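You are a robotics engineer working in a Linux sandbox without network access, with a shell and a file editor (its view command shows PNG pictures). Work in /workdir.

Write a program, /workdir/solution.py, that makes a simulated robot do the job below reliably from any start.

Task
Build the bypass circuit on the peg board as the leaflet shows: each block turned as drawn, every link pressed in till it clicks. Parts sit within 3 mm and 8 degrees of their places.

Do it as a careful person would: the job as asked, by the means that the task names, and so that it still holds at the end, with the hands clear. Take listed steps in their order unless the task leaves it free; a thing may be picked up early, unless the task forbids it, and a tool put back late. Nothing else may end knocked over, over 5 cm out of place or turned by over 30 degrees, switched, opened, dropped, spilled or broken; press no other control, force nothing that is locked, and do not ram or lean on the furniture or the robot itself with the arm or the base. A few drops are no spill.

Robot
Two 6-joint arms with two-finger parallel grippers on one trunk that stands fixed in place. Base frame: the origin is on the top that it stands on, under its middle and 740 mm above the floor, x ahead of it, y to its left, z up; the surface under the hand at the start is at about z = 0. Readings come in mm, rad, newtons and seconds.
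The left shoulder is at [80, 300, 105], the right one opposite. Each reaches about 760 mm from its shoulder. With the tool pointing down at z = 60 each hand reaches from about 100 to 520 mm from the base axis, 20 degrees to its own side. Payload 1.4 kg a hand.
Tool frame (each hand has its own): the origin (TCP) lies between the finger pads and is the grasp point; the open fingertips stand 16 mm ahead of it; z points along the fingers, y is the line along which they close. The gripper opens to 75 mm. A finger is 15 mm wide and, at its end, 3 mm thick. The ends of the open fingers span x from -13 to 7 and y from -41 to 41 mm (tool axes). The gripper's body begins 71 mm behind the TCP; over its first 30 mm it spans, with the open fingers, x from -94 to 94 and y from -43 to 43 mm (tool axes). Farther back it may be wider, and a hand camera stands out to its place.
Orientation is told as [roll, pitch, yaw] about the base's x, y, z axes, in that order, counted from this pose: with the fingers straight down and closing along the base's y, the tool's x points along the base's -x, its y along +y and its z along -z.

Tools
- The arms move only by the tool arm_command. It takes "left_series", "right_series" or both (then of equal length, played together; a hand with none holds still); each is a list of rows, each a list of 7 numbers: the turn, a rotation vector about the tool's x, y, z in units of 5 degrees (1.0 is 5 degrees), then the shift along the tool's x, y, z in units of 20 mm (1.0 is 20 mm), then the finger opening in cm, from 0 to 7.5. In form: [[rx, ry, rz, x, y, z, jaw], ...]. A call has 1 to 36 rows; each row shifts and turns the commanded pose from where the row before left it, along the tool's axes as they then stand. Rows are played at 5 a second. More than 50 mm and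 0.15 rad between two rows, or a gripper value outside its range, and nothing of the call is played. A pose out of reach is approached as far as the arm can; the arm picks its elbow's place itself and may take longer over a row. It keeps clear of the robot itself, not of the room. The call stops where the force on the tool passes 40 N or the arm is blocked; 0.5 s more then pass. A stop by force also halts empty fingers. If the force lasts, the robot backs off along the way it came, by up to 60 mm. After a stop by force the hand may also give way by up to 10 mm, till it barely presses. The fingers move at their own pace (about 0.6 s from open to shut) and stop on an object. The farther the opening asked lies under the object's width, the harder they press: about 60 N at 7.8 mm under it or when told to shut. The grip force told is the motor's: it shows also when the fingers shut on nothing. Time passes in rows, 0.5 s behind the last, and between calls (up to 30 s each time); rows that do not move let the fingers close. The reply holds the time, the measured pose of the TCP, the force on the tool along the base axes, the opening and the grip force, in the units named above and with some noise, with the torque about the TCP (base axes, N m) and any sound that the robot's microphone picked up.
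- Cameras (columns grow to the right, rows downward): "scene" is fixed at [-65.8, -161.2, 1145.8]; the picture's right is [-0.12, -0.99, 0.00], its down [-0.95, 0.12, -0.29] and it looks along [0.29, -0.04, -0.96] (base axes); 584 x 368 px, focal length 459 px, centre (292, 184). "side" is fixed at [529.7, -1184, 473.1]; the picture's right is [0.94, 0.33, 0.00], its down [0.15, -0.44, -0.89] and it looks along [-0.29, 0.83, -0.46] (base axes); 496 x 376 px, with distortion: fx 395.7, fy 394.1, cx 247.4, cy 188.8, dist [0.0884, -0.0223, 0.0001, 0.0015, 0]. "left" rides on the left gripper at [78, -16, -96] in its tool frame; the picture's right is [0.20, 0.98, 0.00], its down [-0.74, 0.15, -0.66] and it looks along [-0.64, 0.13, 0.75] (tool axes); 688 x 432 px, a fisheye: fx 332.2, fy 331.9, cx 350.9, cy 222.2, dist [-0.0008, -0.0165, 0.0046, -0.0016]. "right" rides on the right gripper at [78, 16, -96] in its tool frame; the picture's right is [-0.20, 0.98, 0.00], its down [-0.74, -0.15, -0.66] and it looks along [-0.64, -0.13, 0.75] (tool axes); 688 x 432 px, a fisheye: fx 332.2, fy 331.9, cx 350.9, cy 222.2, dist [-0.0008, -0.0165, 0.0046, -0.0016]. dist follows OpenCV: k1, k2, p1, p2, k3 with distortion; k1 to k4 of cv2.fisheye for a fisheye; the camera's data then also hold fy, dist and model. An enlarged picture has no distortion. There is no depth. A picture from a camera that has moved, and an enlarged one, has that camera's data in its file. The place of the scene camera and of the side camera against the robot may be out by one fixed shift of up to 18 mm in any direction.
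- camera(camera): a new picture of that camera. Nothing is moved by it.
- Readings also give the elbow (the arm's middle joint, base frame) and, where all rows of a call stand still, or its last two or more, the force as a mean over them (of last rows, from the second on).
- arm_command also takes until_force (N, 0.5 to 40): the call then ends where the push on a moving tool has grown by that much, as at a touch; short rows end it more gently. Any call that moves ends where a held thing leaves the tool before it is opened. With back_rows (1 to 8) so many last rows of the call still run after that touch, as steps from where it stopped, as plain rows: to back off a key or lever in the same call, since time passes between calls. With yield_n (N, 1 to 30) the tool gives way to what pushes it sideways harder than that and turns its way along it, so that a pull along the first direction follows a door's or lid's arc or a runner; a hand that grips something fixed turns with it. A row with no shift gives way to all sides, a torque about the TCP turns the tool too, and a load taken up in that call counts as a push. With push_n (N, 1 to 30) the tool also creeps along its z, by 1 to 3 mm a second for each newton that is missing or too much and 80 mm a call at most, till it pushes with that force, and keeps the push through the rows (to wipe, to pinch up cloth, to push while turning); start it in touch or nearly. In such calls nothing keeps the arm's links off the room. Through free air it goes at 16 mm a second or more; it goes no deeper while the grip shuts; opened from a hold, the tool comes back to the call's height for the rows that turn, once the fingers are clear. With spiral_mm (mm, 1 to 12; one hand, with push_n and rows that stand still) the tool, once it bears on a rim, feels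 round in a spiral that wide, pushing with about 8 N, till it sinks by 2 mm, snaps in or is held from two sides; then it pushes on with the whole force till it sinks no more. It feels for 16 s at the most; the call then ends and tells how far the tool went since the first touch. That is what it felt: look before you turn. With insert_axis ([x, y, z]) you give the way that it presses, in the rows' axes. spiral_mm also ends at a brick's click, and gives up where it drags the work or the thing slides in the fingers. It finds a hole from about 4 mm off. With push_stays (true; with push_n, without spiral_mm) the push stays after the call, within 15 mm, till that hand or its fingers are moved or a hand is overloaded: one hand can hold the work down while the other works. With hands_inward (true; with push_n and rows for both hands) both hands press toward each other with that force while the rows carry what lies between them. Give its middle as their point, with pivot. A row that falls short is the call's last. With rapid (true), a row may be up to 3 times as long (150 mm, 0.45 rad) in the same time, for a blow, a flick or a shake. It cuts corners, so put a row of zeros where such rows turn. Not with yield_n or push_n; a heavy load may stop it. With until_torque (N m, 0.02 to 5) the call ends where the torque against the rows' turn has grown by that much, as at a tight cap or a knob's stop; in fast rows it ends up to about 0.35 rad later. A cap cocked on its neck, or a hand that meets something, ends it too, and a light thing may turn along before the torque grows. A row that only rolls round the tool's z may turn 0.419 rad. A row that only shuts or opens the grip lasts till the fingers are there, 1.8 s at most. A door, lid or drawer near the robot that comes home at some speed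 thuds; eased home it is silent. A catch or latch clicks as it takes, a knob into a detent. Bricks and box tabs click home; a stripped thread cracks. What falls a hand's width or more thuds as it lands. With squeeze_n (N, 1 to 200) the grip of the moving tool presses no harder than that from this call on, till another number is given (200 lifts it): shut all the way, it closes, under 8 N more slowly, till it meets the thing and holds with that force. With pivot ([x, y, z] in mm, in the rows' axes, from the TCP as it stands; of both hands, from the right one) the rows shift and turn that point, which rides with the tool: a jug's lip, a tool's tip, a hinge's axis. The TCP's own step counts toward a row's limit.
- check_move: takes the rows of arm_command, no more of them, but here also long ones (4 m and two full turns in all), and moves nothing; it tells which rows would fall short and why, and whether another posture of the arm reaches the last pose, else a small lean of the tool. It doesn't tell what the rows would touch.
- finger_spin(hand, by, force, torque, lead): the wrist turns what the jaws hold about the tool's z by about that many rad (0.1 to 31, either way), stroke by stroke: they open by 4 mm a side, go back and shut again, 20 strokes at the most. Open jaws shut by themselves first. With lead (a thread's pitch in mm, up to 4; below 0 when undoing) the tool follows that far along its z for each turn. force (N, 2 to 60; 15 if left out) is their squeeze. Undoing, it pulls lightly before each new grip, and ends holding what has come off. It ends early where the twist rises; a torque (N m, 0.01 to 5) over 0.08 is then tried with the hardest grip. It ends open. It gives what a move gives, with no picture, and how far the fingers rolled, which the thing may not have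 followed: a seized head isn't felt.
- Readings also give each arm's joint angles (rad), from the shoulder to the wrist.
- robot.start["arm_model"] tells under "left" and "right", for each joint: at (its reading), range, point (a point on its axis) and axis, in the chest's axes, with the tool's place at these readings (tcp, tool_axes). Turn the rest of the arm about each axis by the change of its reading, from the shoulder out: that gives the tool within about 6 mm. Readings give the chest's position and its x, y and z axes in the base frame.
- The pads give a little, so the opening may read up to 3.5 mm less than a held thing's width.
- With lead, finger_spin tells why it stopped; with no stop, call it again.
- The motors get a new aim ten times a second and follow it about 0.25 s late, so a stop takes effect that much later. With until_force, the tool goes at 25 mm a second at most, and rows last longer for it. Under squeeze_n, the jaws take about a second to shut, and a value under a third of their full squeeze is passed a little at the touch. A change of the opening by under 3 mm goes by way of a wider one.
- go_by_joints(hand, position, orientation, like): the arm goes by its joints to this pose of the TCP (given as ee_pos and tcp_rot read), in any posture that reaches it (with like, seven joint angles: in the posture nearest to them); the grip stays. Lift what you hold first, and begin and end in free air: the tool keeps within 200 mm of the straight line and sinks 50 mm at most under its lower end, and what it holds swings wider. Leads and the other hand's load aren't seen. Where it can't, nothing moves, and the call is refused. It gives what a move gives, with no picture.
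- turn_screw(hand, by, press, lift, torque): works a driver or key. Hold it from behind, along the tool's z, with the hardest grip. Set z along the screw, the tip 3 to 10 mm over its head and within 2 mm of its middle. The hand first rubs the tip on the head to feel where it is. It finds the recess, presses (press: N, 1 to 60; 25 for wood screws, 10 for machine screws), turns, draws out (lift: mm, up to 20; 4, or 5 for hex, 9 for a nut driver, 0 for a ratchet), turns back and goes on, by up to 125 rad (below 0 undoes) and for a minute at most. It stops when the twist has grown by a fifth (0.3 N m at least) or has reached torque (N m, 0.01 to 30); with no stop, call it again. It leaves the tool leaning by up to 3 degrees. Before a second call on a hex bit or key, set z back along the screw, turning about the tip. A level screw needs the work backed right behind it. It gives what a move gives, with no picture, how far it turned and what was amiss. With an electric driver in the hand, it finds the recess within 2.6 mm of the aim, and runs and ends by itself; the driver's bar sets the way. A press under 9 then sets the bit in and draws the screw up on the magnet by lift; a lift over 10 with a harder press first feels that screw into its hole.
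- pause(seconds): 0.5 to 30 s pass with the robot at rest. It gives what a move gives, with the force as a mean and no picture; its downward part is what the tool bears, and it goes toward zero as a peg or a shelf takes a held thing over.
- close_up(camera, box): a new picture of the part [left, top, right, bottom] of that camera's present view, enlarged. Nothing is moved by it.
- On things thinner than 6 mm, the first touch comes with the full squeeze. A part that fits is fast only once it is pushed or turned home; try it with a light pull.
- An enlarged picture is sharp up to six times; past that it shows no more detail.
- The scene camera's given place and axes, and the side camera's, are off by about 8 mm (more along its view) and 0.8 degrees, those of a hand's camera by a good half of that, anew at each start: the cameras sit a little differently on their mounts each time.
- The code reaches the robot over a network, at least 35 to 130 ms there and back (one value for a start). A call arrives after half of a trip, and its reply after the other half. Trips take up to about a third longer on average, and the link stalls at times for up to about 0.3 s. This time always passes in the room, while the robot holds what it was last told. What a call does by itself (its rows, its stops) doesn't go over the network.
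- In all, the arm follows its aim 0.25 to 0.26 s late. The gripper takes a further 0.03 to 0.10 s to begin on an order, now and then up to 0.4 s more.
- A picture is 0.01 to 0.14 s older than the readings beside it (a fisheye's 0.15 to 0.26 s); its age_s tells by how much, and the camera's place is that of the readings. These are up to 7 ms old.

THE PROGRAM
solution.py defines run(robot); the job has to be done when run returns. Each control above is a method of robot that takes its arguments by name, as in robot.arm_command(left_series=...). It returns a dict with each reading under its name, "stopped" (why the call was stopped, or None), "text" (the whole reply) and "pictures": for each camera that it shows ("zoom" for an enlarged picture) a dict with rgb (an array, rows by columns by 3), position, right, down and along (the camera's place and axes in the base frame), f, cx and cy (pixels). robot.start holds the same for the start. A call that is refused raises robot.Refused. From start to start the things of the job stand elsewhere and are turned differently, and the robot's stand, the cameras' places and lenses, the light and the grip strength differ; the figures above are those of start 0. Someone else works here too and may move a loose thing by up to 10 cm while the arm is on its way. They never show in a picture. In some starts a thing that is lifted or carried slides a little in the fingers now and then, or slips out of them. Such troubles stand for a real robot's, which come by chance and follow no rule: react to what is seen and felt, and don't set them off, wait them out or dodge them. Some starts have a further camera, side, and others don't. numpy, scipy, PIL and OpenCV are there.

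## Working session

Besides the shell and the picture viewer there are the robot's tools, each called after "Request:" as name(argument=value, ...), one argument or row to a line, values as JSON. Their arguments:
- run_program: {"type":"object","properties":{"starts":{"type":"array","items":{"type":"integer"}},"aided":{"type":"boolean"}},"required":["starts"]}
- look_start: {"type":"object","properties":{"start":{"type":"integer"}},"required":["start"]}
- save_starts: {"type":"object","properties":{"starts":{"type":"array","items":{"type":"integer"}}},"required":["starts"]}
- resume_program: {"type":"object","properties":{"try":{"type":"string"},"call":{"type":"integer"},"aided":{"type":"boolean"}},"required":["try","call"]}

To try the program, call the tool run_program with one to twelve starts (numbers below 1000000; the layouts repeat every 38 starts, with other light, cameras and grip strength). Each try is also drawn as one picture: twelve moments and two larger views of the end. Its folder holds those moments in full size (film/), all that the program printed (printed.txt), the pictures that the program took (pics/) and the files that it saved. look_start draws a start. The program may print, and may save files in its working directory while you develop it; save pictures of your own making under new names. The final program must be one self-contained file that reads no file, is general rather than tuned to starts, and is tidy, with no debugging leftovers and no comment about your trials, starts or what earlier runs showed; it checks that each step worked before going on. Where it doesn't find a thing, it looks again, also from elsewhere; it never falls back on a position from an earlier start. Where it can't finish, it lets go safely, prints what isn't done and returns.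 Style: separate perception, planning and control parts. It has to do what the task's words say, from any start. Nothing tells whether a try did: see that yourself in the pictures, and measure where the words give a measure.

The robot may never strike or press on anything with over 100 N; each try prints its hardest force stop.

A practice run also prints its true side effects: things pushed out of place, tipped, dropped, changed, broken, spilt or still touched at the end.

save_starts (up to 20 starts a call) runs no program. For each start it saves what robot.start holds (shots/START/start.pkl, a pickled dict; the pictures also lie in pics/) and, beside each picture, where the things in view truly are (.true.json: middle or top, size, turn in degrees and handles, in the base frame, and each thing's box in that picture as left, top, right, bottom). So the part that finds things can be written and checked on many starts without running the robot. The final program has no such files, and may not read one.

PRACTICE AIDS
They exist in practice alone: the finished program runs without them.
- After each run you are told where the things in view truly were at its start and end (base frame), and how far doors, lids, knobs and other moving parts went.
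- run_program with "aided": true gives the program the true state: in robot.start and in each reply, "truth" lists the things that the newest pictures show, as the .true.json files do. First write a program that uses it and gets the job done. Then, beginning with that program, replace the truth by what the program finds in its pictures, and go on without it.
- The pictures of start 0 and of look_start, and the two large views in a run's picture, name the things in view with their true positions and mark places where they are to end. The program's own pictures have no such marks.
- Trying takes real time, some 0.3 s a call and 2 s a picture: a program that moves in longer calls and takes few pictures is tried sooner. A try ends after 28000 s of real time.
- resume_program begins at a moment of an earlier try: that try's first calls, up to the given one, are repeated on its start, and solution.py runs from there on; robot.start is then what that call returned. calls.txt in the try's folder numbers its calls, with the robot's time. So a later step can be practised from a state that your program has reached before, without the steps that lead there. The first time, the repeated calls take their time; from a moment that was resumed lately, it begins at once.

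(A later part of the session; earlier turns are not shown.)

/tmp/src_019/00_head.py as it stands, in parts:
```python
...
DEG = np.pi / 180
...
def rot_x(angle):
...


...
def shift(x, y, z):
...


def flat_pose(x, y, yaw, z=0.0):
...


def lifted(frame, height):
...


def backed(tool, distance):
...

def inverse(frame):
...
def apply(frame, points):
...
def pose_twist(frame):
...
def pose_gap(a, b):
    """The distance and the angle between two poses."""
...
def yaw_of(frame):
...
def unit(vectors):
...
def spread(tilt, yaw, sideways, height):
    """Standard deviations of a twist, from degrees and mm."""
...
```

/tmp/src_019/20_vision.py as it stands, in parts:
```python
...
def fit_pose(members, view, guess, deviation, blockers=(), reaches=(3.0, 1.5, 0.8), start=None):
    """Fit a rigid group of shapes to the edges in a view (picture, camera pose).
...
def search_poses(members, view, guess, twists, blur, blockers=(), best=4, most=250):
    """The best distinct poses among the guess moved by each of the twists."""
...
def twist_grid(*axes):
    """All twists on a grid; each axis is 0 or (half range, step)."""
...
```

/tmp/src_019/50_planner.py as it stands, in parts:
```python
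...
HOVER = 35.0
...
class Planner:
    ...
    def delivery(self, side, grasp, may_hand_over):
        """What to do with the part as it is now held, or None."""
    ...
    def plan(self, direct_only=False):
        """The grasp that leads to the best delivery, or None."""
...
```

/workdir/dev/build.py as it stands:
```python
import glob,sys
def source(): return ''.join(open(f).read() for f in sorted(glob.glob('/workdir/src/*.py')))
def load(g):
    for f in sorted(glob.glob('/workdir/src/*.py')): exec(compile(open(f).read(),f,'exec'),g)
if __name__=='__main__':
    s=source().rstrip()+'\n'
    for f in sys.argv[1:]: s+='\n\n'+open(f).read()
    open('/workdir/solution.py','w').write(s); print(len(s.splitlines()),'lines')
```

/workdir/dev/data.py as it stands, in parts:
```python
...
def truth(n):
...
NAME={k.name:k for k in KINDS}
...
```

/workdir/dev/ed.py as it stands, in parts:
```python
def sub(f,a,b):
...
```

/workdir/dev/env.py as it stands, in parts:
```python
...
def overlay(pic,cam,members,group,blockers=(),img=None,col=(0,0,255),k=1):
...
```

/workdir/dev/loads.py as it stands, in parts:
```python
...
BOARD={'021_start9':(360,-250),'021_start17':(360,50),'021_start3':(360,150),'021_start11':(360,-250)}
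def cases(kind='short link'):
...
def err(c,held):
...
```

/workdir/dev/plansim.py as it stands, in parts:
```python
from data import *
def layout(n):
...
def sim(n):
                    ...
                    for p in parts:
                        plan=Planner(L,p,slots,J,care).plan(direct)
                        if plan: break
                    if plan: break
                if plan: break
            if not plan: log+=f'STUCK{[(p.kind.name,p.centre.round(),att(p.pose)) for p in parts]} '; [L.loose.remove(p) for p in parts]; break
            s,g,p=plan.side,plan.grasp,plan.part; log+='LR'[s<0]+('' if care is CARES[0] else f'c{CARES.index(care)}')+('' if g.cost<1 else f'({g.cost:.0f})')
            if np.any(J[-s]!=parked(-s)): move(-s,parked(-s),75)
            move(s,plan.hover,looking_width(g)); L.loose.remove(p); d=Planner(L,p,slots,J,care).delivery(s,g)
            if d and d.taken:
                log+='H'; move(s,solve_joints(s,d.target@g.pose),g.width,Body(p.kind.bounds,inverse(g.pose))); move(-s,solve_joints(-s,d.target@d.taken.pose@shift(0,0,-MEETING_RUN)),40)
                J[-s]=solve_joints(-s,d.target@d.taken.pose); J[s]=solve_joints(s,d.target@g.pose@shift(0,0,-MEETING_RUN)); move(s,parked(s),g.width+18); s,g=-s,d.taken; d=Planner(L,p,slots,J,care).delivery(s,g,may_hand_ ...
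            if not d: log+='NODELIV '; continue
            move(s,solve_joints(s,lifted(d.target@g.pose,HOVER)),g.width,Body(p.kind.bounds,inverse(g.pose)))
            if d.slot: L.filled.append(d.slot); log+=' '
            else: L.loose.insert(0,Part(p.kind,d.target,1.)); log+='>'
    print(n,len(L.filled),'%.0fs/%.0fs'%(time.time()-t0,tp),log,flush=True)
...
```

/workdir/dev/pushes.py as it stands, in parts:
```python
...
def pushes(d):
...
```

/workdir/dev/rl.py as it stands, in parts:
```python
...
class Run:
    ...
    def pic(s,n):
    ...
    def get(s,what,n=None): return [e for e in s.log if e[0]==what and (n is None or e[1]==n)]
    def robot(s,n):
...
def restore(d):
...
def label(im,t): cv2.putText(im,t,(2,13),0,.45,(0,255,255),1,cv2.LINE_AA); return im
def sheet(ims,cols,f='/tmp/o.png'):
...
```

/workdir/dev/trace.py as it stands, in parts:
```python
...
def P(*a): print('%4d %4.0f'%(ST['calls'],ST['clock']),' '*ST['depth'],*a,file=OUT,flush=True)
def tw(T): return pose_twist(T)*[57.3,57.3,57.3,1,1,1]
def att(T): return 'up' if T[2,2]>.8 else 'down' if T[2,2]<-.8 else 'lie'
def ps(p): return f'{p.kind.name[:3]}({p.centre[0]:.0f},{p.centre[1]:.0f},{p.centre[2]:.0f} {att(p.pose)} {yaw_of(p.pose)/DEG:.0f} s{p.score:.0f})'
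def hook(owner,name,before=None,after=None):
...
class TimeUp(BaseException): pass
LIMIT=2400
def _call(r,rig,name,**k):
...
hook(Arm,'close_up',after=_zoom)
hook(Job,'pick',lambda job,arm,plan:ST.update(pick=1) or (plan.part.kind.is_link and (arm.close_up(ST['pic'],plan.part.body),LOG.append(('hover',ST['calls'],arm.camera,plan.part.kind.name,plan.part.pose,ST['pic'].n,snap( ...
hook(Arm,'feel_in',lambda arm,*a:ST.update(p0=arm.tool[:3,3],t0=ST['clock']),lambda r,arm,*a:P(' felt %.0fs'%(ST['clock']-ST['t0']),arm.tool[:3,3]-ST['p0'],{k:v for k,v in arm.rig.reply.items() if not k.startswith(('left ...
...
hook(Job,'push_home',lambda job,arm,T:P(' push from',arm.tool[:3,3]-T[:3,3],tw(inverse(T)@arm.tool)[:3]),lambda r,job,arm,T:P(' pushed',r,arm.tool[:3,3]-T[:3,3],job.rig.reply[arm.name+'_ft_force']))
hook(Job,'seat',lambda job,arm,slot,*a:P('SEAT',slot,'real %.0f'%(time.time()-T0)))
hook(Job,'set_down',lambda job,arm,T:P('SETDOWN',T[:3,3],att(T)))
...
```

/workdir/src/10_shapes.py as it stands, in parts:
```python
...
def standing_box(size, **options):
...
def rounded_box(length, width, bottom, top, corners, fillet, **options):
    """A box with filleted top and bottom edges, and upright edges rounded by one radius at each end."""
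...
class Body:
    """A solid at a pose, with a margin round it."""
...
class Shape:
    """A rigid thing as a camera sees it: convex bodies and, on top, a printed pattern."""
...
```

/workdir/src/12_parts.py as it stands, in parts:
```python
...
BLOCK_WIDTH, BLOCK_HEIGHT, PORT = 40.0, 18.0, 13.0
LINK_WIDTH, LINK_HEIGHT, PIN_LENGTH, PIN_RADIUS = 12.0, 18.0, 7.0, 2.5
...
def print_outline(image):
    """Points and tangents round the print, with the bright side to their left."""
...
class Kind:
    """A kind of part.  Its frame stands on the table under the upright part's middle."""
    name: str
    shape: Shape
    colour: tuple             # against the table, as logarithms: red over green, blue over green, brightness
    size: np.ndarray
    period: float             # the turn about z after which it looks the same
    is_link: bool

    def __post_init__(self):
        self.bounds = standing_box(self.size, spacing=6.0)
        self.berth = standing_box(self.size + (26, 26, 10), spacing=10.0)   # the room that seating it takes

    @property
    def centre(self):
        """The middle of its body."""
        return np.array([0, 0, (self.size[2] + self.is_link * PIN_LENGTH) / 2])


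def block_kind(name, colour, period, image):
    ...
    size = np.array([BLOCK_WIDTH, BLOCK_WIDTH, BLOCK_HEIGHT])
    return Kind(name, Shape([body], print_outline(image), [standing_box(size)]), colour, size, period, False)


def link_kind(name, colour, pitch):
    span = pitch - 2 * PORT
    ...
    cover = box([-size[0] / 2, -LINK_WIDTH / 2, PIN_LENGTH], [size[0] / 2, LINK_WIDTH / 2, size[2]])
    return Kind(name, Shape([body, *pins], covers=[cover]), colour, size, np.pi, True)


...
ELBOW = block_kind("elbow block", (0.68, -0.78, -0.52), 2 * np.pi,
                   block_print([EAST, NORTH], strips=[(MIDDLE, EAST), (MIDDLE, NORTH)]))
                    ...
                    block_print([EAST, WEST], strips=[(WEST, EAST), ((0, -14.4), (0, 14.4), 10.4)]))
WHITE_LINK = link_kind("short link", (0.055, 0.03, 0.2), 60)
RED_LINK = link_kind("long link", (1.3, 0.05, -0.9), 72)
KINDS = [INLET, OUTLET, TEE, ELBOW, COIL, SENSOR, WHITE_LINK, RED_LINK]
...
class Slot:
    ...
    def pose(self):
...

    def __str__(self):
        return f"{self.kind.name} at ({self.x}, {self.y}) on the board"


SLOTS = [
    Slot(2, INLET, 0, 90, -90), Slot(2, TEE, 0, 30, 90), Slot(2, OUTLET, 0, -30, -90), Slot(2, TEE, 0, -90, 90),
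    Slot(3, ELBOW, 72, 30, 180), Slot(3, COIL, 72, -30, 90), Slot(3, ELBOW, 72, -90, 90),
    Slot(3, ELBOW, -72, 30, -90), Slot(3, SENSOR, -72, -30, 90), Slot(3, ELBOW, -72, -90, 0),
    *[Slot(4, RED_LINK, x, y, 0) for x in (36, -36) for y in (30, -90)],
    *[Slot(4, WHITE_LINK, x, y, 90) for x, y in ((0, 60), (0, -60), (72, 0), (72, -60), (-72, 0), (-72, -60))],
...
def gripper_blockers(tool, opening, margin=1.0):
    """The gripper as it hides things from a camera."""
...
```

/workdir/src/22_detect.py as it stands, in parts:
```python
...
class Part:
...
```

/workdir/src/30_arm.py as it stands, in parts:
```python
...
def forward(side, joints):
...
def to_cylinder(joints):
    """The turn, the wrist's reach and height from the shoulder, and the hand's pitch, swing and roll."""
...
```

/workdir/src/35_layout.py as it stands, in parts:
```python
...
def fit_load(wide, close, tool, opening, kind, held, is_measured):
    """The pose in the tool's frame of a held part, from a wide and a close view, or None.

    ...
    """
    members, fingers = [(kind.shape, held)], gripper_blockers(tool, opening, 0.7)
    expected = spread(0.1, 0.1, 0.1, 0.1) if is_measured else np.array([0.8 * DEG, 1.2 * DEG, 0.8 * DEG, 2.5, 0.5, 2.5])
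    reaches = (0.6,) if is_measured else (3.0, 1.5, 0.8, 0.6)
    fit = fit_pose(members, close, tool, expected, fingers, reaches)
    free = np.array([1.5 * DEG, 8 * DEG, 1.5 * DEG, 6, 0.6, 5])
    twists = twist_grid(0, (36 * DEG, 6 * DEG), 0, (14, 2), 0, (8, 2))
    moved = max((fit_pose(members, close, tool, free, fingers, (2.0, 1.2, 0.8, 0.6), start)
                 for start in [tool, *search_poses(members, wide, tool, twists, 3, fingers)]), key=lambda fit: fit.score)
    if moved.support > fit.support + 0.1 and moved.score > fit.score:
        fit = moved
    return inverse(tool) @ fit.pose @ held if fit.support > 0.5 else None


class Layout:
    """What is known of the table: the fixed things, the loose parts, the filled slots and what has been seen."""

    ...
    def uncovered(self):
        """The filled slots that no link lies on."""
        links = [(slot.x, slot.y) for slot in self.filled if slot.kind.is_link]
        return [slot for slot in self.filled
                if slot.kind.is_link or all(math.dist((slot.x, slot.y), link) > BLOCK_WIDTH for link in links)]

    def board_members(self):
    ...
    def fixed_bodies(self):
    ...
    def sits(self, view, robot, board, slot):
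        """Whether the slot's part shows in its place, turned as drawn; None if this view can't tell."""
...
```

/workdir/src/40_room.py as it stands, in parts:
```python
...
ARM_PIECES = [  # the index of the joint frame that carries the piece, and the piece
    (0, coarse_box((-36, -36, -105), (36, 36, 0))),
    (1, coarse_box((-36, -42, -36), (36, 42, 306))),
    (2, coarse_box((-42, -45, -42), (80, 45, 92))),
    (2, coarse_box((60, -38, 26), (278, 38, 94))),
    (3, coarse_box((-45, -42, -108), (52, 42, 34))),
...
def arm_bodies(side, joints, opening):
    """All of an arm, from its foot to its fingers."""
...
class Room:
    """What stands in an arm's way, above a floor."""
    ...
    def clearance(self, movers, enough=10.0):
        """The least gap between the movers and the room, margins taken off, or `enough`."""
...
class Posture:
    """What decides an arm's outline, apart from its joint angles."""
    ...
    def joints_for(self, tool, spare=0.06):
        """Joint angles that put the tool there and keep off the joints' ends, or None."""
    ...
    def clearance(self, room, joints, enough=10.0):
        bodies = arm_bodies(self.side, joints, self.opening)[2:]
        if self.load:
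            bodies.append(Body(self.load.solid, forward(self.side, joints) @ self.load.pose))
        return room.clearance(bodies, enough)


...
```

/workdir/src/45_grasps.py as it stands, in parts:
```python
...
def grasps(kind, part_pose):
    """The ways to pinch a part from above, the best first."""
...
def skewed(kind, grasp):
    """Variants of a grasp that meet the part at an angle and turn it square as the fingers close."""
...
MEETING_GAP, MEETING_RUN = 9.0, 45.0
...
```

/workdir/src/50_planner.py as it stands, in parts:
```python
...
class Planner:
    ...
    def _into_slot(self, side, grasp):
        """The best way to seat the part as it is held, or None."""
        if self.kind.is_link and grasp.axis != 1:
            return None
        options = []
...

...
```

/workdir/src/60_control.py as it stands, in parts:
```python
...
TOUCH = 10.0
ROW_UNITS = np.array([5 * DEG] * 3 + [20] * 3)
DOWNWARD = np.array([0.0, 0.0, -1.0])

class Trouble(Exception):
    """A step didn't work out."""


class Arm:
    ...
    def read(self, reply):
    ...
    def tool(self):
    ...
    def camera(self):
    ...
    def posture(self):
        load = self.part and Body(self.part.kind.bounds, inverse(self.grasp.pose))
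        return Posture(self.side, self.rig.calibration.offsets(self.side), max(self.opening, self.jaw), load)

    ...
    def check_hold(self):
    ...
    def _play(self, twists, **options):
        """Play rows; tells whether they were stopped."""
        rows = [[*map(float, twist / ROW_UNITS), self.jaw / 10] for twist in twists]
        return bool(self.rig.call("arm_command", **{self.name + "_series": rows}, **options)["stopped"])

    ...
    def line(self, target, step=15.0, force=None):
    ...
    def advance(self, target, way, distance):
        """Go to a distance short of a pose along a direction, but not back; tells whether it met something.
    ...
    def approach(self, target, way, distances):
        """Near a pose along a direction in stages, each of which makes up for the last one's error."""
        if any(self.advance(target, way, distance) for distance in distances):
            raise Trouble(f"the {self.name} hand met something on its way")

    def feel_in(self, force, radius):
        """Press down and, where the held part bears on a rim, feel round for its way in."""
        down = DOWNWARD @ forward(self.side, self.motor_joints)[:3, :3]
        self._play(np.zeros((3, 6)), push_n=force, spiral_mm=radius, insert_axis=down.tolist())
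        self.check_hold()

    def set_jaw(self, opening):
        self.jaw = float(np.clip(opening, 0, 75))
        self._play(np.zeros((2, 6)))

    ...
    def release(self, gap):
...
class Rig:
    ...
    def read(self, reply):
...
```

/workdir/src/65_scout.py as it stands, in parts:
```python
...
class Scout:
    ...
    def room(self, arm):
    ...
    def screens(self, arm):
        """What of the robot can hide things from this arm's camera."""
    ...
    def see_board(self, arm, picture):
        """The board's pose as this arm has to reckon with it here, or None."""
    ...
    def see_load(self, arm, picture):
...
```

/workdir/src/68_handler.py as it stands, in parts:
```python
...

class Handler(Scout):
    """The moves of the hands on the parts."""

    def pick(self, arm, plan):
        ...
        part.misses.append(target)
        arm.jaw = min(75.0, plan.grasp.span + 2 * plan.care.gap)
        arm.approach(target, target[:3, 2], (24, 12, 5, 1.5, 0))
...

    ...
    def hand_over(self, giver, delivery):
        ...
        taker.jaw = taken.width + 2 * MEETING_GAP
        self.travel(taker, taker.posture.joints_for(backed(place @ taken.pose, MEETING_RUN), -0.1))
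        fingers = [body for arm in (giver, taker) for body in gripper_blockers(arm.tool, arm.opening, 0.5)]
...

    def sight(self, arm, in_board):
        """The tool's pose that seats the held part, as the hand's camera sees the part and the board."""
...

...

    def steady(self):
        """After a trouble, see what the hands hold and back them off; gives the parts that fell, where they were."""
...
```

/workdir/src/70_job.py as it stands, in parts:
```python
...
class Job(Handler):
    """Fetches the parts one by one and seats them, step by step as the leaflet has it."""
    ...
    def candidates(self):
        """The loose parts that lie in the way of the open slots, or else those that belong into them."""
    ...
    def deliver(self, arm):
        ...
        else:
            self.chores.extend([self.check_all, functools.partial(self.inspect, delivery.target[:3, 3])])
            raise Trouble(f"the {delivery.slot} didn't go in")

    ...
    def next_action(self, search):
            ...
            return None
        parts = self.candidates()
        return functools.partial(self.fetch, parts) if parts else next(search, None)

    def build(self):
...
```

```bash
cd /workdir/dev; export OMP_NUM_THREADS=1; cp -r ../src /tmp/src_021; cat ed.py; cat > t.py <<'E'
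from ed import sub
# link shapes
sub('12','''    is_link: bool

    def __post_init__(self):
''','''    is_link: bool
    close_shapes: list        # true enough for an enlarged picture, one for each way round that shows there

    def __post_init__(self):
''')
sub('12','''    return Kind(name, Shape([body], print_outline(image), [standing_box(size)]), colour, size, period, False)
''','''    shape = Shape([body], print_outline(image), [standing_box(size)])
    return Kind(name, shape, colour, size, period, False, [shape])
''')
sub('12','def link_kind(name, colour, pitch):','def link_kind(name, colour, pitch, corners):')
sub('12','''    return Kind(name, Shape([body, *pins], covers=[cover]), colour, size, np.pi, True)
''','''    close_shapes = [Shape([rounded_box(size[0], LINK_WIDTH, PIN_LENGTH, LINK_HEIGHT, ends, 0.55, spacing=0.7), *pins])
                    for ends in sorted({corners, corners[::-1]})]
    return Kind(name, Shape([body, *pins], covers=[cover]), colour, size, np.pi, True, close_shapes)
''')
sub('12','(0.055, 0.03, 0.2), 60)','(0.055, 0.03, 0.2), 60, (2.8, 5.0))')
sub('12','(1.3, 0.05, -0.9), 72)','(1.3, 0.05, -0.9), 72, (5.0, 5.0))')
sub('35','''    members, fingers = [(kind.shape, held)], gripper_blockers(tool, opening, 0.7)
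    expected = spread(0.1, 0.1, 0.1, 0.1) if is_measured else np.array([0.8 * DEG, 1.2 * DEG, 0.8 * DEG, 2.5, 0.5, 2.5])
    reaches = (0.6,) if is_measured else (3.0, 1.5, 0.8, 0.6)
    fit = fit_pose(members, close, tool, expected, fingers, reaches)
    free = np.array([1.5 * DEG, 8 * DEG, 1.5 * DEG, 6, 0.6, 5])
    twists = twist_grid(0, (36 * DEG, 6 * DEG), 0, (14, 2), 0, (8, 2))
    moved = max((fit_pose(members, close, tool, free, fingers, (2.0, 1.2, 0.8, 0.6), start)
                 for start in [tool, *search_poses(members, wide, tool, twists, 3, fingers)]), key=lambda fit: fit.score)
    if moved.support > fit.support + 0.1 and moved.score > fit.score:
''','''    def best_fit(deviation, reaches, starts):
        return max((fit_pose([(shape, held)], close, tool, deviation, fingers, reaches, start)
                    for shape in kind.close_shapes for start in starts), key=lambda fit: fit.score)

    fingers, narrowing = gripper_blockers(tool, opening, 0.7), (3.0, 1.5, 0.8, 0.6, 0.4, 0.3, 0.3)
    if is_measured:
        fit = best_fit(spread(0.1, 0.1, 0.1, 0.1), narrowing[-1:], [tool])
    else:
        fit = best_fit(np.array([0.8 * DEG, 4 * DEG, 0.8 * DEG, 4, 0.5, 4]), narrowing, [tool])
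    twists = twist_grid(0, (36 * DEG, 6 * DEG), 0, (14, 2), 0, (8, 2))
    moved = best_fit(np.array([1.5 * DEG, 8 * DEG, 1.5 * DEG, 6, 0.6, 5]), narrowing[1:],
                     [tool, *search_poses([(kind.shape, held)], wide, tool, twists, 3, fingers)])
    if moved.support > fit.support + 0.1 and moved.score > fit.score:
''')
E
python3 t.py; python3 build.py; cat > t.py <<'E'
from loads import *
np.set_printoptions(precision=2,suppress=True,linewidth=200)
C=cases(); t=time.time()
H=[fit_load(c['wide'],c['close'],c['tool'],c['op'],c['kind'],c['prior'],False) for c in C]; print((time.time()-t)/len(C))
E=np.array([err(c,h) for c,h in zip(C,H)]); print(E.mean(0),E.std(0),np.abs(E).max(0))
print(np.array([pose_gap(h,fit_load(*c['later'],c['op'],c['kind'],h,True))[0] for c,h in zip(C,H)]))
for name in BOARD:
    r=Run(name); out=[]
    for e in r.get('load'):
        if e[3]!='short link':
            n=e[1]; m=r.meta[n]; prior=inverse(m[5])@e[5]; k=NAME[e[3]]
            if not e[6]:
                h=fit_load((r.pic(n),e[2]),(r.pic(n+1),e[2]),m[5],m[6],k,prior,False); cur=h
                d=pose_twist(h@inverse(inverse(m[5])@e[4]))*[57,57,57,1,1,1] if h is not None else None
                if d is None or np.abs(d).max()>1.3: out.append(f'{n}{k.name[:3]} {d if d is None else d.round(1)}')
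            elif cur is not None:
                h=fit_load((r.pic(n),e[2]),(r.pic(n+1),e[2]),m[5],m[6],k,cur,True)
                if h is None or pose_gap(h,cur)[0]>.5: out.append(f'{n}{k.name[:3]} later {h if h is None else (pose_twist(h@inverse(cur))*[57,57,57,1,1,1]).round(1)}')
                cur=cur if h is None else h
    print(name,*out,sep='\n  ')
E
python3 t.py
```

```text
def sub(f,a,b):
    import glob
    f=glob.glob('/workdir/src/'+f+'*.py')[0] if '/' not in f else f
    s=open(f).read(); assert s.count(a)==1,(f,a,s.count(a)); open(f,'w').write(s.replace(a,b))
2284 lines
0.2276864449183146
[ 0.23 -0.13 -0.06 -0.13] [0.66 0.28 0.71 1.  ] [1.59 0.63 1.6  2.32]
[0.12 0.03 0.03 0.02 0.07 0.09 1.65 0.02 0.05 0.06 0.06 0.02 0.05 0.06 0.05 0.03 0.02 0.04 0.04 0.03 0.06 0.54 0.08 0.67]
021_start9
  393lon [ 0.6 -1.5 -0.4  0.1  0.   0.9]
  399lon later [ 1.4  1.8  0.6  0.6  0.7 -1.8]
  532lon later [ 1.4  1.8  0.3  0.5  0.6 -1.4]
  624lon [ 1.7 -0.1 -0.1  0.7  0.6 -0.9]
  724lon [ 0.5 -1.2 -1.2 -1.2 -0.1  2.1]
  768lon [-0.3 -3.3 -0.6 -0.2 -0.2  1.4]
  811lon [ 1.4 -1.  -0.2  0.7  0.5 -0.7]
  855lon [-0.1 -2.5 -0.5  0.1 -0.1  0.8]
  899lon [-0.1 -2.7 -0.6  0.  -0.1  0.9]
  943lon [-0.1 -2.7 -0.5  0.  -0.1  0.9]
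  987lon [ 1.3 -1.6 -0.3  0.7  0.4 -0.5]
  1055lon [-0.1  0.8 -0.1 -2.9  0.2  3.5]
  1095lon [ 0.1 -0.4  0.2 -0.9  0.2  1.5]
021_start17
  99tee later [-0.1 -1.6 -0.3  0.3 -0.   3.8]
  235lon [ 0.2  0.2  0.1 -2.2 -0.5  2.8]
  599lon [ 1.9  0.7  0.   0.9  0.8 -1.5]
  629lon [ 0.  -1.3 -0.5 -0.2 -0.2  1.2]
021_start3
  313elb later [ 0.2 -1.7  0.3  1.2  0.1  3.2]
  528lon [-1.1 -1.5  0.8 -1.3  0.3  2.7]
  668lon [-0.  -0.4 -0.4 -1.4 -0.2  2.4]
021_start11
  437coi later [ 0.2 -0.5  0.4  0.8  0.1  3.2]
  916lon [ 0.1  3.5 -0.  -1.1 -0.   0.3]
```

```bash
cd /workdir/dev; export OMP_NUM_THREADS=1; cat > t.py <<'E'
from loads import *
from pushes import pushes
np.set_printoptions(precision=1,suppress=True,linewidth=200)
ims=[]
for name in BOARD:
    r=Run(name); LD=r.get('load')
    for p in pushes(r.dir):
        if 'long' in p['slot'] and p['ok']:
            e=[e for e in LD if e[1]<p['n'] and not e[6]][-1]; l=[e for e in LD if e[1]<p['n']][-1]; n=e[1]; m=r.meta[n]; k=RED_LINK
            h=fit_load((r.pic(n),e[2]),(r.pic(n+1),e[2]),m[5],m[6],k,inverse(m[5])@e[5],False); m2=r.meta[l[1]]
            h2=fit_load((r.pic(l[1]),l[2]),(r.pic(l[1]+1),l[2]),m2[5],m2[6],k,h,True)
            f=lambda h:apply(m2[5]@h,[0,0,9])-apply(l[4],[0,0,9])
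            print(name[9:],n,l[1],'seated',p['steps'][-1][0],'new',-f(h),'later',-f(h2))
            if n in(235,528,393): ims.append(label(cv2.resize(overlay(r.pic(n+1),e[2],[(k.close_shapes[0],h)],m[5],gripper_blockers(m[5],m[6],.7),k=1),(520,520)),f"{name} {n}"))
sheet(ims,3)
E
python3 t.py
```

```text
9 393 399 seated [ 1.1 -0.4  0.1] new [-0.3  0.1  0.8] later [ 0.9 -0.1 -0.9]
9 526 532 seated [ 0.8 -0.2  0.2] new [-0.1  0.1  0.5] later [ 0.9 -0.1 -0.8]
9 624 631 seated [ 1.1 -0.4 -0.9] new [ 0.7 -0.1 -0.9] later [ 0.7 -0.1 -0.9]
17 535 541 seated [-0.4 -0.1 -0.8] new [ 0.3  0.  -0.2] later [ 0.3 -0.  -0.3]
17 599 605 seated [ 0.2  0.5 -1.1] new [ 1.2 -0.2 -1.5] later [ 1.2 -0.2 -1.5]
17 629 636 seated [ 0.9  0.2 -0.1] new [-0.8  0.2  1. ] later [-0.9  0.1  0.9]
17 664 670 seated [-0.   0.1 -0.4] new [ 0.8  0.1 -0.9] later [ 0.8  0.1 -0.9]
3 493 499 seated [-1.3  1.  -1.4] new [ 0.4  0.  -0.1] later [ 0.4 -0.  -0.1]
3 528 547 seated [-1.8 -0.3  0.8] new [-2.5 -0.5  2.2] later [-2.5 -0.5  2.1]
3 605 612 seated [ 0.4 -0.2 -1.1] new [ 0.4  0.  -0. ] later [ 0.4 -0.  -0. ]
3 668 728 seated [-1.8 -0.5 -0.5] new [-2.8  0.3  0.5] later [-2.8  0.3  0.5]
11 595 601 seated [-0.8  0.4  2. ] new [-0.6  0.   0.8] later [-0.6  0.   0.8]
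11 624 630 seated [-0.9 -0.3  1.1] new [-0.9  0.1  0.7] later [-0.9  0.1  0.7]
11 750 756 seated [-0.5  0.2  0.8] new [-0.3  0.1  0.4] later [-0.3  0.   0.4]
11 940 946 seated [0.3 0.9 0. ] new [ 0.7 -0.  -0.5] later [ 0.7 -0.1 -0.6]
```

View /tmp/o.png

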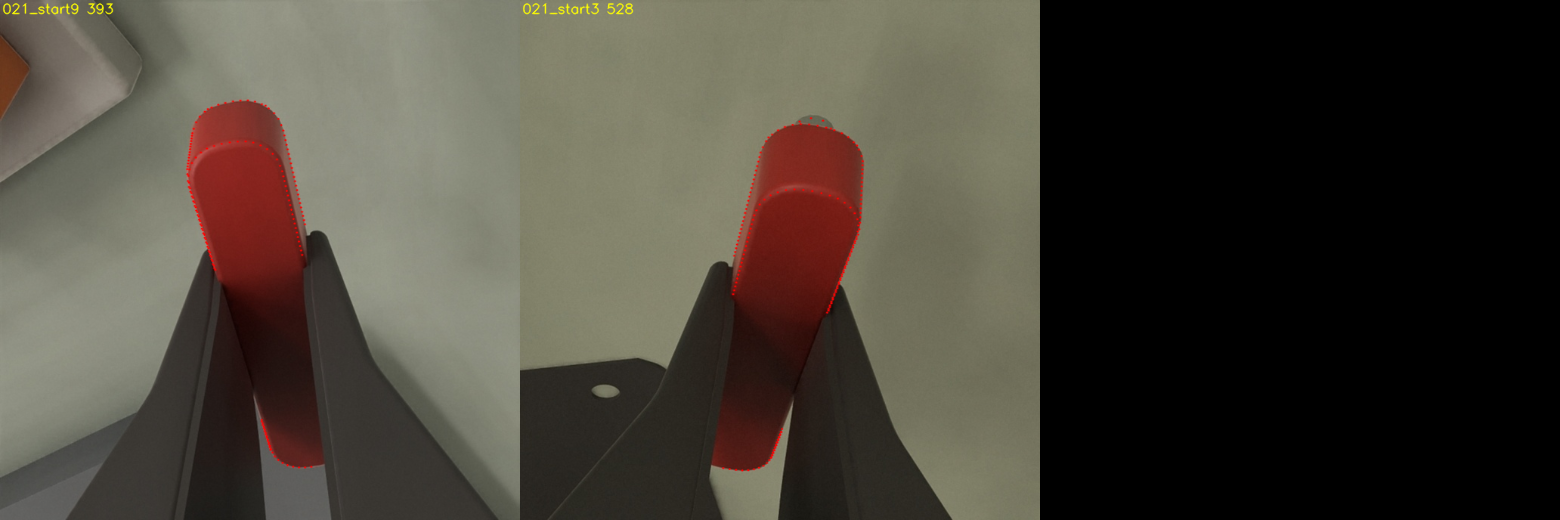

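```bash
cd /workdir/dev; export OMP_NUM_THREADS=1; cat > t.py <<'E'
from ed import sub
sub('35','''0.8 * DEG, 4, 0.5, 4]), narrowing, [tool])''','''0.8 * DEG, 4, 0.5, 4]), narrowing,
                       [tool @ pose(rot_x(roll * DEG)) for roll in (0, -1.5, 1.5)])''')
# slots under a link
sub('12','''    def __str__(self):
        return f"{self.kind.name} at''','''    def lies_on(self, other):
        return self.kind.is_link > other.kind.is_link and math.dist((self.x, self.y), (other.x, other.y)) < BLOCK_WIDTH

    def __str__(self):
        return f"{self.kind.name} at''')
sub('35','''        links = [(slot.x, slot.y) for slot in self.filled if slot.kind.is_link]
        return [slot for slot in self.filled
                if slot.kind.is_link or all(math.dist((slot.x, slot.y), link) > BLOCK_WIDTH for link in links)]
''','''        return [slot for slot in self.filled if not any(other.lies_on(slot) for other in self.filled)]
''')
# own body
sub('40','''        bodies = arm_bodies(self.side, joints, self.opening)[2:]
        if self.load:
            bodies.append(Body(self.load.solid, forward(self.side, joints) @ self.load.pose))
        return room.clearance(bodies, enough)
''','''        """The gap between the arm and the room, and between its fingers and its own foot and upper arm."""
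        bodies = arm_bodies(self.side, joints, self.opening)
        load = [Body(self.load.solid, forward(self.side, joints) @ self.load.pose)] if self.load else []
        if to_cylinder(joints)[1] < 280:
            enough = Room(bodies[:2]).clearance(bodies[len(ARM_PIECES):-2] + load, enough)
        return room.clearance(bodies[2:] + load, enough)
''')
sub('50','''        if self.kind.is_link and grasp.axis != 1:
''','''        if self.kind.is_link and (grasp.axis != 1 or grasp.pose[2, 2] > -np.cos(34 * DEG)):
''')
# arm
sub('60','''        rows = [[*map(float, twist / ROW_UNITS), self.jaw / 10] for twist in twists]
''','''        rows = [[*map(float, twist / ROW_UNITS), min(self.jaw, 75.0) / 10] for twist in twists]
''')
sub('60','''        self.jaw = float(np.clip(opening, 0, 75))
''','''        self.jaw = float(opening)
''')
sub('60','max(self.opening, self.jaw), load)','np.clip(self.jaw, self.opening, 75), load)')
sub('60','''        if any(self.advance(target, way, distance) for distance in distances):
            raise''','''        touched = any(self.advance(target, way, distance) for distance in distances)
        if touched and (target[:3, 3] - self.tool[:3, 3]) @ way > 4:
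            raise''')
sub('60','''    def feel_in(self, force, radius):
        """Press down and, where the held part bears on a rim, feel round for its way in."""
        down = DOWNWARD @ forward(self.side, self.motor_joints)[:3, :3]
        self._play(np.zeros((3, 6)), push_n=force, spiral_mm=radius, insert_axis=down.tolist())
        self.check_hold()

''','')
sub('68','arm.jaw = min(75.0, plan.grasp.span + 2 * plan.care.gap)','arm.jaw = plan.grasp.span + 2 * plan.care.gap')
sub('68','backed(place @ taken.pose, MEETING_RUN), -0.1))','backed(place @ taken.pose, MEETING_RUN), -0.1), 32.0)')
s=open('/workdir/src/68_handler.py').read()
a=s.index('    def sight('); b=s.index('    def steady(')
s=s[:a]+'''    def sight(self, arm, slot, in_board, amendment):
        """The tool's pose that seats the held part, as the hand's camera sees the part and the board."""
        target = planned = self.layout.board @ in_board @ arm.grasp.pose @ amendment
        for _ in range(3):
            arm.approach(target, DOWNWARD, (26, 19))
            picture, former = arm.picture(), target
            self.see_load(arm, picture)
            board = self.see_board(arm, picture)
            target = (self.layout.board if board is None else board) @ in_board @ arm.grasp.pose @ amendment
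            if pose_gap(planned, target)[1] > 10 * DEG:
                raise Trouble(f"the {arm.part.kind.name} swung in the {arm.name} hand")
            distance, angle = pose_gap(former, target)
            if distance < 4 and angle < 4 * DEG:
                break
            arm.line(lifted(target, 32), 6.0)
        for block in filter(slot.lies_on, SLOTS if board is not None else ()):
            if self.layout.sits((picture, arm.camera), self.screens(arm), board, block) is False:
                raise Misfit(block)
        return target

    @staticmethod
    def line_up(arm, target):
        """Creep down till the held part is just above its peg or its holes; tells whether it is true to them."""
        ends = apply(inverse(arm.grasp.pose), [(side * arm.part.kind.size[0] / 2, 0, 0) for side in (-1, 1)])
        for height in (18.5, 16.0, 13.5, 11.8, 10.5, 9.5):
            touched = arm.advance(target, DOWNWARD, height)
            errors = apply(arm.tool, ends) - apply(target, ends)
            miss = np.abs(errors[:, :2]).max()
            if touched or errors[:, 2].mean() < (12.5 if miss < 0.7 else 9.5):
                break
        return miss < (1.1 if arm.part.kind.is_link else 1.6)

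    def pin_height(self, arm, in_board, amendment):
        """How high the held link's lower pin seems to stand over the blocks' tops."""
        picture = arm.picture()
        self.see_load(arm, picture)
        board = self.see_board(arm, picture)
        seated = (self.layout.board if board is None else board) @ in_board
        tips = [(side * (arm.part.kind.size[0] - LINK_WIDTH) / 2, 0, 0) for side in (-1, 1)]
        return apply(inverse(seated) @ arm.tool @ inverse(arm.grasp.pose @ amendment), tips)[:, 2].min() - PIN_LENGTH

    def press_link(self, arm, target, in_board, amendment):
        """Press the held link down; gives None once it clicks, or else a new amendment of its grasp.

        The camera is least sure of how far away the link is, and pins that stand on the blocks settle that.
        """
        clicks = self.rig.clicks
        arm.line(lifted(target, -5.0), 1.3, force=TOUCH)
        if self.rig.clicks > clicks:
            return None
        height = self.pin_height(arm, in_board, amendment)
        if height > -2.2:
            sight = unit(arm.tool[:3, 3] - arm.camera[:3, 3])
            depth = np.clip(height * sight[2] / (sight[2] ** 2 + 0.15), -3, 3)
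            return amendment @ shift(*(depth * sight @ arm.tool[:3, :3]))
        for force in (18.0, 28.0):
            arm.line(lifted(arm.tool, -force / 2), 1.5, force=force)
            if self.rig.clicks > clicks:
                return None
        return amendment

    def seat(self, arm, slot, in_board):
        """Put the held part into its slot; tells whether it went in."""
        amendment = np.eye(4)
        for _ in range(4):
            target = self.sight(arm, slot, in_board, amendment)
            for _ in range(2):
                if self.line_up(arm, target):
                    break
                arm.line(lifted(target, 25), 6.0)
            else:
                self.line_up(arm, target)
            if slot.kind.is_link:
                amendment = self.press_link(arm, target, in_board, amendment)
                seated = amendment is None
            else:
                arm.line(lifted(target, -5.0), 1.6, force=TOUCH)
                seated = arm.tool[2, 3] - target[2, 3] < 2.5
            if seated:
                self.layout.filled.append(slot)
                arm.release(6.5)
            arm.line(lifted(target, HOVER), 7.0)
            if seated:
                return True
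        return False

'''+s[b:]
open('/workdir/src/68_handler.py','w').write(s)
E
python3 t.py; cat > t2.py <<'E'
from rl import *
from pushes import pushes
import collections
for name in ('021_start9','021_start17','021_start3','021_start11'):
    r=Run(name); BF=r.get('board'); LD={e[1]:e for e in r.get('load')}; cnt=collections.Counter()
    for p in pushes(r.dir):
        if 'link' not in p['slot']: continue
        e=[e for e in BF if e[1]<p['n']][-1]; n=e[1]; L=restore(e[4]); xy=eval(p['slot'].split('at')[1]); slot=[s for s in SLOTS if (s.x,s.y)==xy][0]
        rob=r.robot(n)+[Body(slot.kind.bounds,LD[n][4],1.5)]
        for b in filter(slot.lies_on,SLOTS):
            v=L.sits((r.pic(n),e[2]),rob,e[3],b); cnt[v]+=1
            if v is False: print(name,n,slot,b)
    print(cnt)
E
sed -i 's/^class Trouble(Exception):/class Trouble(Exception):/' ../src/60_control.py; python3 build.py; python3 t2.py
```

```text
2318 lines
Counter({None: 11, True: 9})
021_start17 813 short link at (72, -60) on the board coil block at (72, -30) on the board
Counter({None: 17, True: 14, False: 1})
021_start3 412 short link at (-72, -60) on the board sensor block at (-72, -30) on the board
Counter({None: 16, True: 13, False: 1})
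Counter({None: 11, True: 11})
```

```bash
cd /workdir/dev; export OMP_NUM_THREADS=1; cat > t.py <<'E'
from ed import sub
s=open('/workdir/src/68_handler.py').read()
a=s.index('    def sight('); b=s.index('    def steady(')
s=s[:a]+'''    def see_slot(self, arm, in_board):
        """The pose that the held part is to have, as the hand's camera sees it; measures the grasp anew too."""
        picture = arm.picture()
        self.see_load(arm, picture)
        board = self.see_board(arm, picture)
        return (self.layout.board if board is None else board) @ in_board

    def sight(self, arm, in_board, amendment):
        """Come down over the slot; gives the tool's pose that seats the held part."""
        target = planned = self.layout.board @ in_board @ arm.grasp.pose @ amendment
        for _ in range(3):
            arm.approach(target, DOWNWARD, (26, 19))
            former, target = target, self.see_slot(arm, in_board) @ arm.grasp.pose @ amendment
            if pose_gap(planned, target)[1] > 10 * DEG:
                raise Trouble(f"the {arm.part.kind.name} swung in the {arm.name} hand")
            distance, angle = pose_gap(former, target)
            if distance < 4 and angle < 4 * DEG:
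                break
            arm.line(lifted(target, 32), 6.0)
        return target

    @staticmethod
    def line_up(arm, target):
        """Creep down till the held part is just above its peg or its holes, and again if it isn't true to them."""
        ends = apply(inverse(arm.grasp.pose), [(side * arm.part.kind.size[0] / 2, 0, 0) for side in (-1, 1)])
        for run_up in ((), (23.0, 19.0), (23.0, 19.0)):
            if run_up:
                arm.line(lifted(target, 29), 6.0)
            for height in (*run_up, 16.0, 13.5, 11.8, 10.5, 9.5):
                touched = arm.advance(target, DOWNWARD, height)
                errors = apply(arm.tool, ends) - apply(target, ends)
                miss = np.abs(errors[:, :2]).max()
                if touched or errors[:, 2].mean() < (12.5 if miss < 0.7 else 9.5):
                    break
            if miss < (1.2 if arm.part.kind.is_link else 1.7):
                return

    @staticmethod
    def press_block(arm, target):
        """Press the held block down; tells whether it went over its peg."""
        arm.line(lifted(target, -5.0), 1.6, force=TOUCH)
        return arm.tool[2, 3] - target[2, 3] < 2.5

    def press_link(self, arm, target, in_board, amendment):
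        """Press the held link down, and harder while its pins are at their holes.

        Gives None once it clicks, or else how high its lower pin seems to stand over the blocks' tops.
        """
        clicks = self.rig.clicks
        tips = [(side * (arm.part.kind.size[0] - LINK_WIDTH) / 2, 0, 0) for side in (-1, 1)]
        for force in (TOUCH, 18.0, 28.0):
            arm.line(lifted(target, -force / 2), 1.3, force=force)
            if self.rig.clicks > clicks:
                return None
            place = self.see_slot(arm, in_board)
            errors = apply(inverse(arm.grasp.pose @ amendment @ inverse(arm.tool) @ place), tips) - tips
            height, miss = errors[:, 2].min() - PIN_LENGTH, np.abs(errors[:, :2]).max()
            if miss > (2.8 if height < -SUNK else 1.5 if force == TOUCH else 0.0):
                break
        return height

    def seat(self, arm, slot, in_board):
        """Put the held part into its slot; tells whether it went in."""
        amendment = np.eye(4)
        for _ in range(4):
            target = self.sight(arm, in_board, amendment)
            self.line_up(arm, target)
            height = self.press_link(arm, target, in_board, amendment) if slot.kind.is_link else None
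            seated = height is None and (slot.kind.is_link or self.press_block(arm, target))
            if seated:
                self.layout.filled.append(slot)
                arm.release(6.5)
            elif height is not None:
                amendment = amendment @ depth_amendment(arm.tool, arm.camera, height)
            arm.line(lifted(target, HOVER), 7.0)
            if seated or (height or 0.0) < -SUNK:
                return seated
        return False

'''+s[b:]
s=s.replace('''class Handler(Scout):''','''SUNK = 2.2                # pins that seem so far under the blocks' tops don't stand on them


class Handler(Scout):''')
open('/workdir/src/68_handler.py','w').write(s)
sub('35','''class Layout:
''','''def depth_amendment(tool, camera, height):
    """The change of a grasp for a held part that touches a surface but seems this high above it.

    What the camera is least sure of is how far away the part is.
    """
    sight = unit(tool[:3, 3] - camera[:3, 3])
    return shift(*(np.clip(height * sight[2] / (sight[2] ** 2 + 0.15), -3, 3) * sight @ tool[:3, :3]))


class Layout:
''')
sub('70','''            self.chores.extend([self.check_all,''','''            arm.deliveries = 2
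            self.chores.extend([self.check_all,''')
sub('70','''        parts = self.candidates()
        return functools.partial(self.fetch, parts) if parts else next(search, None)
''','''        if parts := self.candidates():
            return functools.partial(self.fetch, parts)
        for part in self.layout.loose:
            part.attempts = max(0, part.attempts - 1)
        return next(search, None)
''')
s=open('trace.py').read()
import re
s=re.sub(r"hook\(Arm,'feel_in'.*\n","",s)
s=re.sub(r"hook\(Job,'push_home'.*\n","",s)
s=s.replace("hook(Job,'seat'","""def _tr(job,arm):
    T=job.rig.reply.get('truth'); c=apply(arm.load[0].pose,[0,0,9]) if arm.part else None
    o=[t for t in T or () if t['name']=='outlet block']
    if not o or c is None or arm.part.kind is not WHITE_LINK: return ''
    s=np.array(o[0]['centre'][:2])+[0,30]+[ST['slot'].x,ST['slot'].y]
    t=min([t for t in T if t['name']=='short link'],key=lambda t:np.linalg.norm(t['centre'][:2]-s),default=None)
    return t and np.r_[t['centre'][:2]-s,t['centre'][2]-32,t['yaw']%180-90,t['tilt']]
def _p0(job,arm,T,*a): ST.update(pushing=1); P(' push from',arm.tool[:3,3]-T[:3,3],tw(inverse(T)@arm.tool)[:3],_tr(job,arm) if job else '')
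def _p1(r,job,arm,T,*a): ST.update(pushing=0); P(' pushed',r is None or r if job is None or r is None else 'False h%.1f'%r,arm.tool[:3,3]-T[:3,3],arm.rig.reply[arm.name+'_ft_force'],_tr(job,arm) if job else '')
hook(Job,'press_link',_p0,_p1)
_pb=Handler.press_block
def _press_block(job,arm,T): _p0(None,arm,T); r=_pb(arm,T); _p1(r,None,arm,T); return r
Job.press_block=_press_block
hook(Job,'see_slot',after=lambda r,job,arm,b:ST.get('pushing') and P('  touch',tw(inverse(r)@arm.tool@inverse(arm.grasp.pose)),_tr(job,arm)))
hook(Job,'seat',lambda job,arm,slot,*a:ST.update(slot=slot))
hook(Job,'seat'""")
s=s.replace("hook(Job,'pick',lambda job,arm,plan:ST.update(pick=1) or (","hook(Job,'pick',lambda job,arm,plan:0 and (")
s=s.replace("LIMIT=2400","LIMIT=2700")
open('trace.py','w').write(s)
E
python3 t.py; python3 build.py; python3 lint.py; cat scenes.py | head -30; ls /tmp/lay*.pkl | wc -l
```

```text
2327 lines
undefined []
unused ['KINDS', 'PAD_MIDDLE', 'run']
self attrs []
long [374, 494, 1129, 1274, 1571, 1869]
# scene detection against truth; also writes /tmp/lay{n}.pkl
from rl import *
big=pickle.load(open('/tmp/big2.pkl','rb'))
for n in map(int,sys.argv[1:]):
    t0=time.time(); p=scene(n); cam,B,Rk,Lf,off=big[n]; X=inverse(levelled(off)); cam=X@cam; T=truth(n); B=X@levelled(B)
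    C=Calibration(); C.state[:3]=B[0,3],B[1,3],yaw_of(B); L=Layout(C); v=(p,cam)
    arms=[b for s in (1,-1) for b in arm_bodies(s,np.array([2.3*s,.1,1.6,1.44,0,0]),75)]
    L.see_fixed_things(v,arms); t1=time.time(); seen=L.see_parts(v,arms,*WORKSPACE,3.); bad=[]; red=0; t2=time.time()
    top=TopView(v,*WORKSPACE,16.,arms+L.furniture())
    for q in seen:
        k=q.kind; c=q.centre; m=[t for t in T if t['name']==k.name and np.hypot(*(c[:2]-t['centre'][:2]))<12]
        if m:
            t=m[0]; T.remove(t); dy=wrap(yaw_of(q.pose)-t['yaw']*DEG-np.pi*(k is TEE),k.period)/DEG
            ta='up' if t['tilt']<30 else 'lie' if t['tilt']<150 else 'down'
            if abs(dy)>6 or ta!=att(q.pose): bad.append(ps(q)+f' YAW{dy:.0f} {ta}')
        elif k is RED_LINK: red+=1
        else: bad.append(ps(q))
    print(n,'%.0f+%.0fs'%(t1-t0,t2-t1),L.rack is not None,L.leaflet is not None,len(L.clutter),'red',red,'BAD',*bad,'MISS',*[(t['name'][:3],t['centre'][:2],round(float(top.share_shown(np.array(t['centre']),25)),2)) for t in T],flush=True)
    pickle.dump(dict(state=C.state,cov=C.covariance,rack=L.rack,leaflet=L.leaflet,clutter=[b.solid.corners for b in L.clutter],loose=[(q.kind.name,q.pose,3.,q.score) for q in seen],filled=[],cell_doubts=L.cell_doubts),open(f'/tmp/lay{n}.pkl','wb'))
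20
```

```bash
cd /workdir/dev; export OMP_NUM_THREADS=1; cat > t.py <<'E'
from ed import sub
f='/workdir/dev/plansim.py'
s=open(f).read(); a=s.index('from data'); b=s.index('def sim')
s='''from rl import *
def layout(n):
    d=pickle.load(open(f'/tmp/lay{n}.pkl','rb')); L=restore(d); seen=L.loose; L.calibration.state[3:]=0
    T=truth(n); L.loose=[replace(p,doubt=1.) for p in seen if p.kind is RED_LINK][:4]
    for t in T:
        k=NAME[t['name']]; m=[p.pose for p in seen if p.kind is k and np.hypot(*(p.centre[:2]-t['centre'][:2]))<12 and (att(p.pose)=='up')==(t['tilt']<30)]
        L.loose.append(Part(k,m[0] if m else flat_pose(*t['centre'][:2],t['yaw']*DEG),1.))
    return L
'''+s[b:]
s=s.replace("delivery(s,g)","delivery(s,g,True)").replace("may_hand_over=False","False")
open(f,'w').write(s)
E
python3 t.py; (timeout 550 python3 plansim.py 0 2 4 6 8 10 12 14 16 18 > /tmp/a.txt 2>&1 &  timeout 550 python3 plansim.py 1 3 5 7 9 11 13 15 17 19 > /tmp/b.txt 2>&1; wait); cat /tmp/a.txt /tmp/b.txt | cut -c1-260
```

```text
0 18 3s/1s R R R R(3) R R R R R R(2)^149 R R(2) R R R R(5)>R R(4)>R R(4)>R 
2 20 4s/1s R R R(2) R R(2) R R R R R R(2) R(2) R R R R R R R(4)H^296^174>R R>R 
4 20 4s/1s R R R R R R R R R R R R R R(3) R R R R R(2)>R Rc2(7)^165 
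6 20 4s/1s R R L>R L(4)>R R R R R(2) R R R R R R R R R R R R(3) 
8 19 5s/1s L(2) R R(2) R(2) R R R R R STUCK[('elbow block', array([626., -57.,   8.]), 'up')] R R R R(2) R(2) R R R RH^164^153>R RH^159^165>R 
10 20 3s/1s L L L L>L L L L L L L(2) R L R R R L R L R Rc2(7)^219 
12 19 3s/1s R(2)^147 L(2) L L(4) R L L L(2) L(2) R(2) R R R R R R R R L(2) 
14 20 5s/1s R R R(4) R(4) R R R R R R R R R R R(2) R R RH^219^183>R RH^156^174>R R(4)>R 
16 19 3s/1s R R(2) R R(2) R R R R R(4) L>R R R R R R R R R(2)>R R(2)>R 
18 19 3s/1s R R R(2) L>R(2) R(2) R R R(2) R R R R R(2) R R R R R R 
1 20 4s/1s L L L L L L L L L L L L L L L L R(2) L R>L L(4)>L 
3 20 6s/2s L L(2) L L(2) L L L L L L R R(2) R(2) L L L R L LH^164^185>L RH^176^151>L 
5 20 5s/1s L L R L(2)>L L(2) L L R L^151 L R R(2) R R R R R R(2) RH^178^197>L LH^162^148>L 
7 19 2s/1s L L L L^149 L L L L L L(2) R R R R R L(2) L(2) R R 
9 20 3s/1s R R R R(2) R R R R R R(2) R R R R R R R R R(4)>R R(2)>R 
11 20 5s/1s R R R R(4) R R(2) R R R R(2) R R R R R R R R(2)H^157^184>R RH^183^153>R Rc2(7)^215 
13 20 4s/1s R R R L(4)^137>R R R R R L>R R(4) R(2) R R R R R R R R Rc2(5) 
15 20 5s/1s L L L(2) L L L L L L L>L(2) R L R L L L(2) RH^243^210 R(4)^190>L R>R RH^150^168 
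17 19 10s/1s L L L L>L L L L(2) L L(2) L>L>L>L>L>L>L>L>L>L>L>L>L>L>L>L>L>L>L>L>L>L>L>L>L>L>L>L>L>L>L>L>L>L>L>L(2) L R R L R(2) R R RH^196^153>L RH^186^142 
19 20 3s/1s R R L>L L(5)>R L(2) L L L R R R R L L R R R R(2) R Rc1(3)>R 
```

```bash
cd /workdir/dev; export OMP_NUM_THREADS=1; cat > t.py <<'E'
from plansim import *
np.set_printoptions(precision=1,suppress=True,linewidth=200)
L=layout(8); p=[p for p in L.loose if p.kind is ELBOW and p.centre[0]>600][0]; print(ps(p),'leaflet',L.leaflet[:2,3],yaw_of(L.leaflet)/DEG,'in leaflet',apply(inverse(L.leaflet),p.centre),'board',L.board[:2,3],[b.solid.centre for b in L.clutter])
rows=[]
for side in (1,-1):
    po=Posture(side,np.zeros(6))
    G=grasps(p.kind,p.pose); G+=[v for g in G for v in skewed(p.kind,g)]
    for g in G:
        T=p.pose@g.entry; q=po.joints_for(T); q2=po.joints_for(backed(T,HOVER))
        if q is not None:
            B=arm_bodies(side,q,g.span+8)[2:]; c=[Room(L.fixed_bodies(),-3.).clearance([b],30) for b in B]
            rows.append((round(min(c),1),int(np.argmin(c))+2,side,round(g.cost,1),q2 is not None,T[:3,2],q))
for r in sorted(rows,key=lambda r:-r[0])[:8]: print(*r)
im=cv2.imread('/workdir/shots/8/pics/'+[f for f in os.listdir('/workdir/shots/8/pics') if 'scene' in f and f.endswith('png')][0]); cv2.imwrite('/tmp/o.png',cv2.resize(im,None,fx=1.6,fy=1.6))
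E
sed -i '1a import os' t.py; python3 t.py
```

```text
elb(626,-57,8 up 142 s0) leaflet [ 545.6 -327.2] 0.7816489723478947 in leaflet [ 83.7 268.6   8.4] board [ 359.8 -250. ] [array([722. , 273. ,  27.5]), array([646. , 242. ,  27.5]), array([644. , 359. ,  27.5])]
8.7 6 1 8.8 True [ 0.6 -0.4 -0.7] [-0.5  1.1  0.7  0.6 -0.1 -0.1]
7.7 7 1 6.8 True [ 0.6 -0.4 -0.7] [-0.5  1.1  0.7  0.5 -0.1 -0.1]
0.1 8 1 10.3 True [ 0.7 -0.3 -0.7] [-0.6  1.1  0.8  0.5  0.1 -0.2]
0.1 8 -1 10.3 True [ 0.7 -0.3 -0.7] [ 0.5  1.   0.9  0.7 -0.7 -1.1]
0.0 10 1 8.3 True [ 0.5 -0.6 -0.7] [-0.5  1.2  0.6  0.6 -0.3  0.1]
-0.9 8 1 8.3 True [ 0.7 -0.3 -0.7] [-0.6  1.1  0.8  0.4  0.1 -0.2]
-0.9 8 -1 8.3 True [ 0.7 -0.3 -0.7] [ 0.5  1.   0.9  0.7 -0.7 -1.1]
-5.0 8 1 8.8 True [ 0.7 -0.3 -0.7] [-0.6  1.2  0.6  0.5  0.1 -0.2]
```

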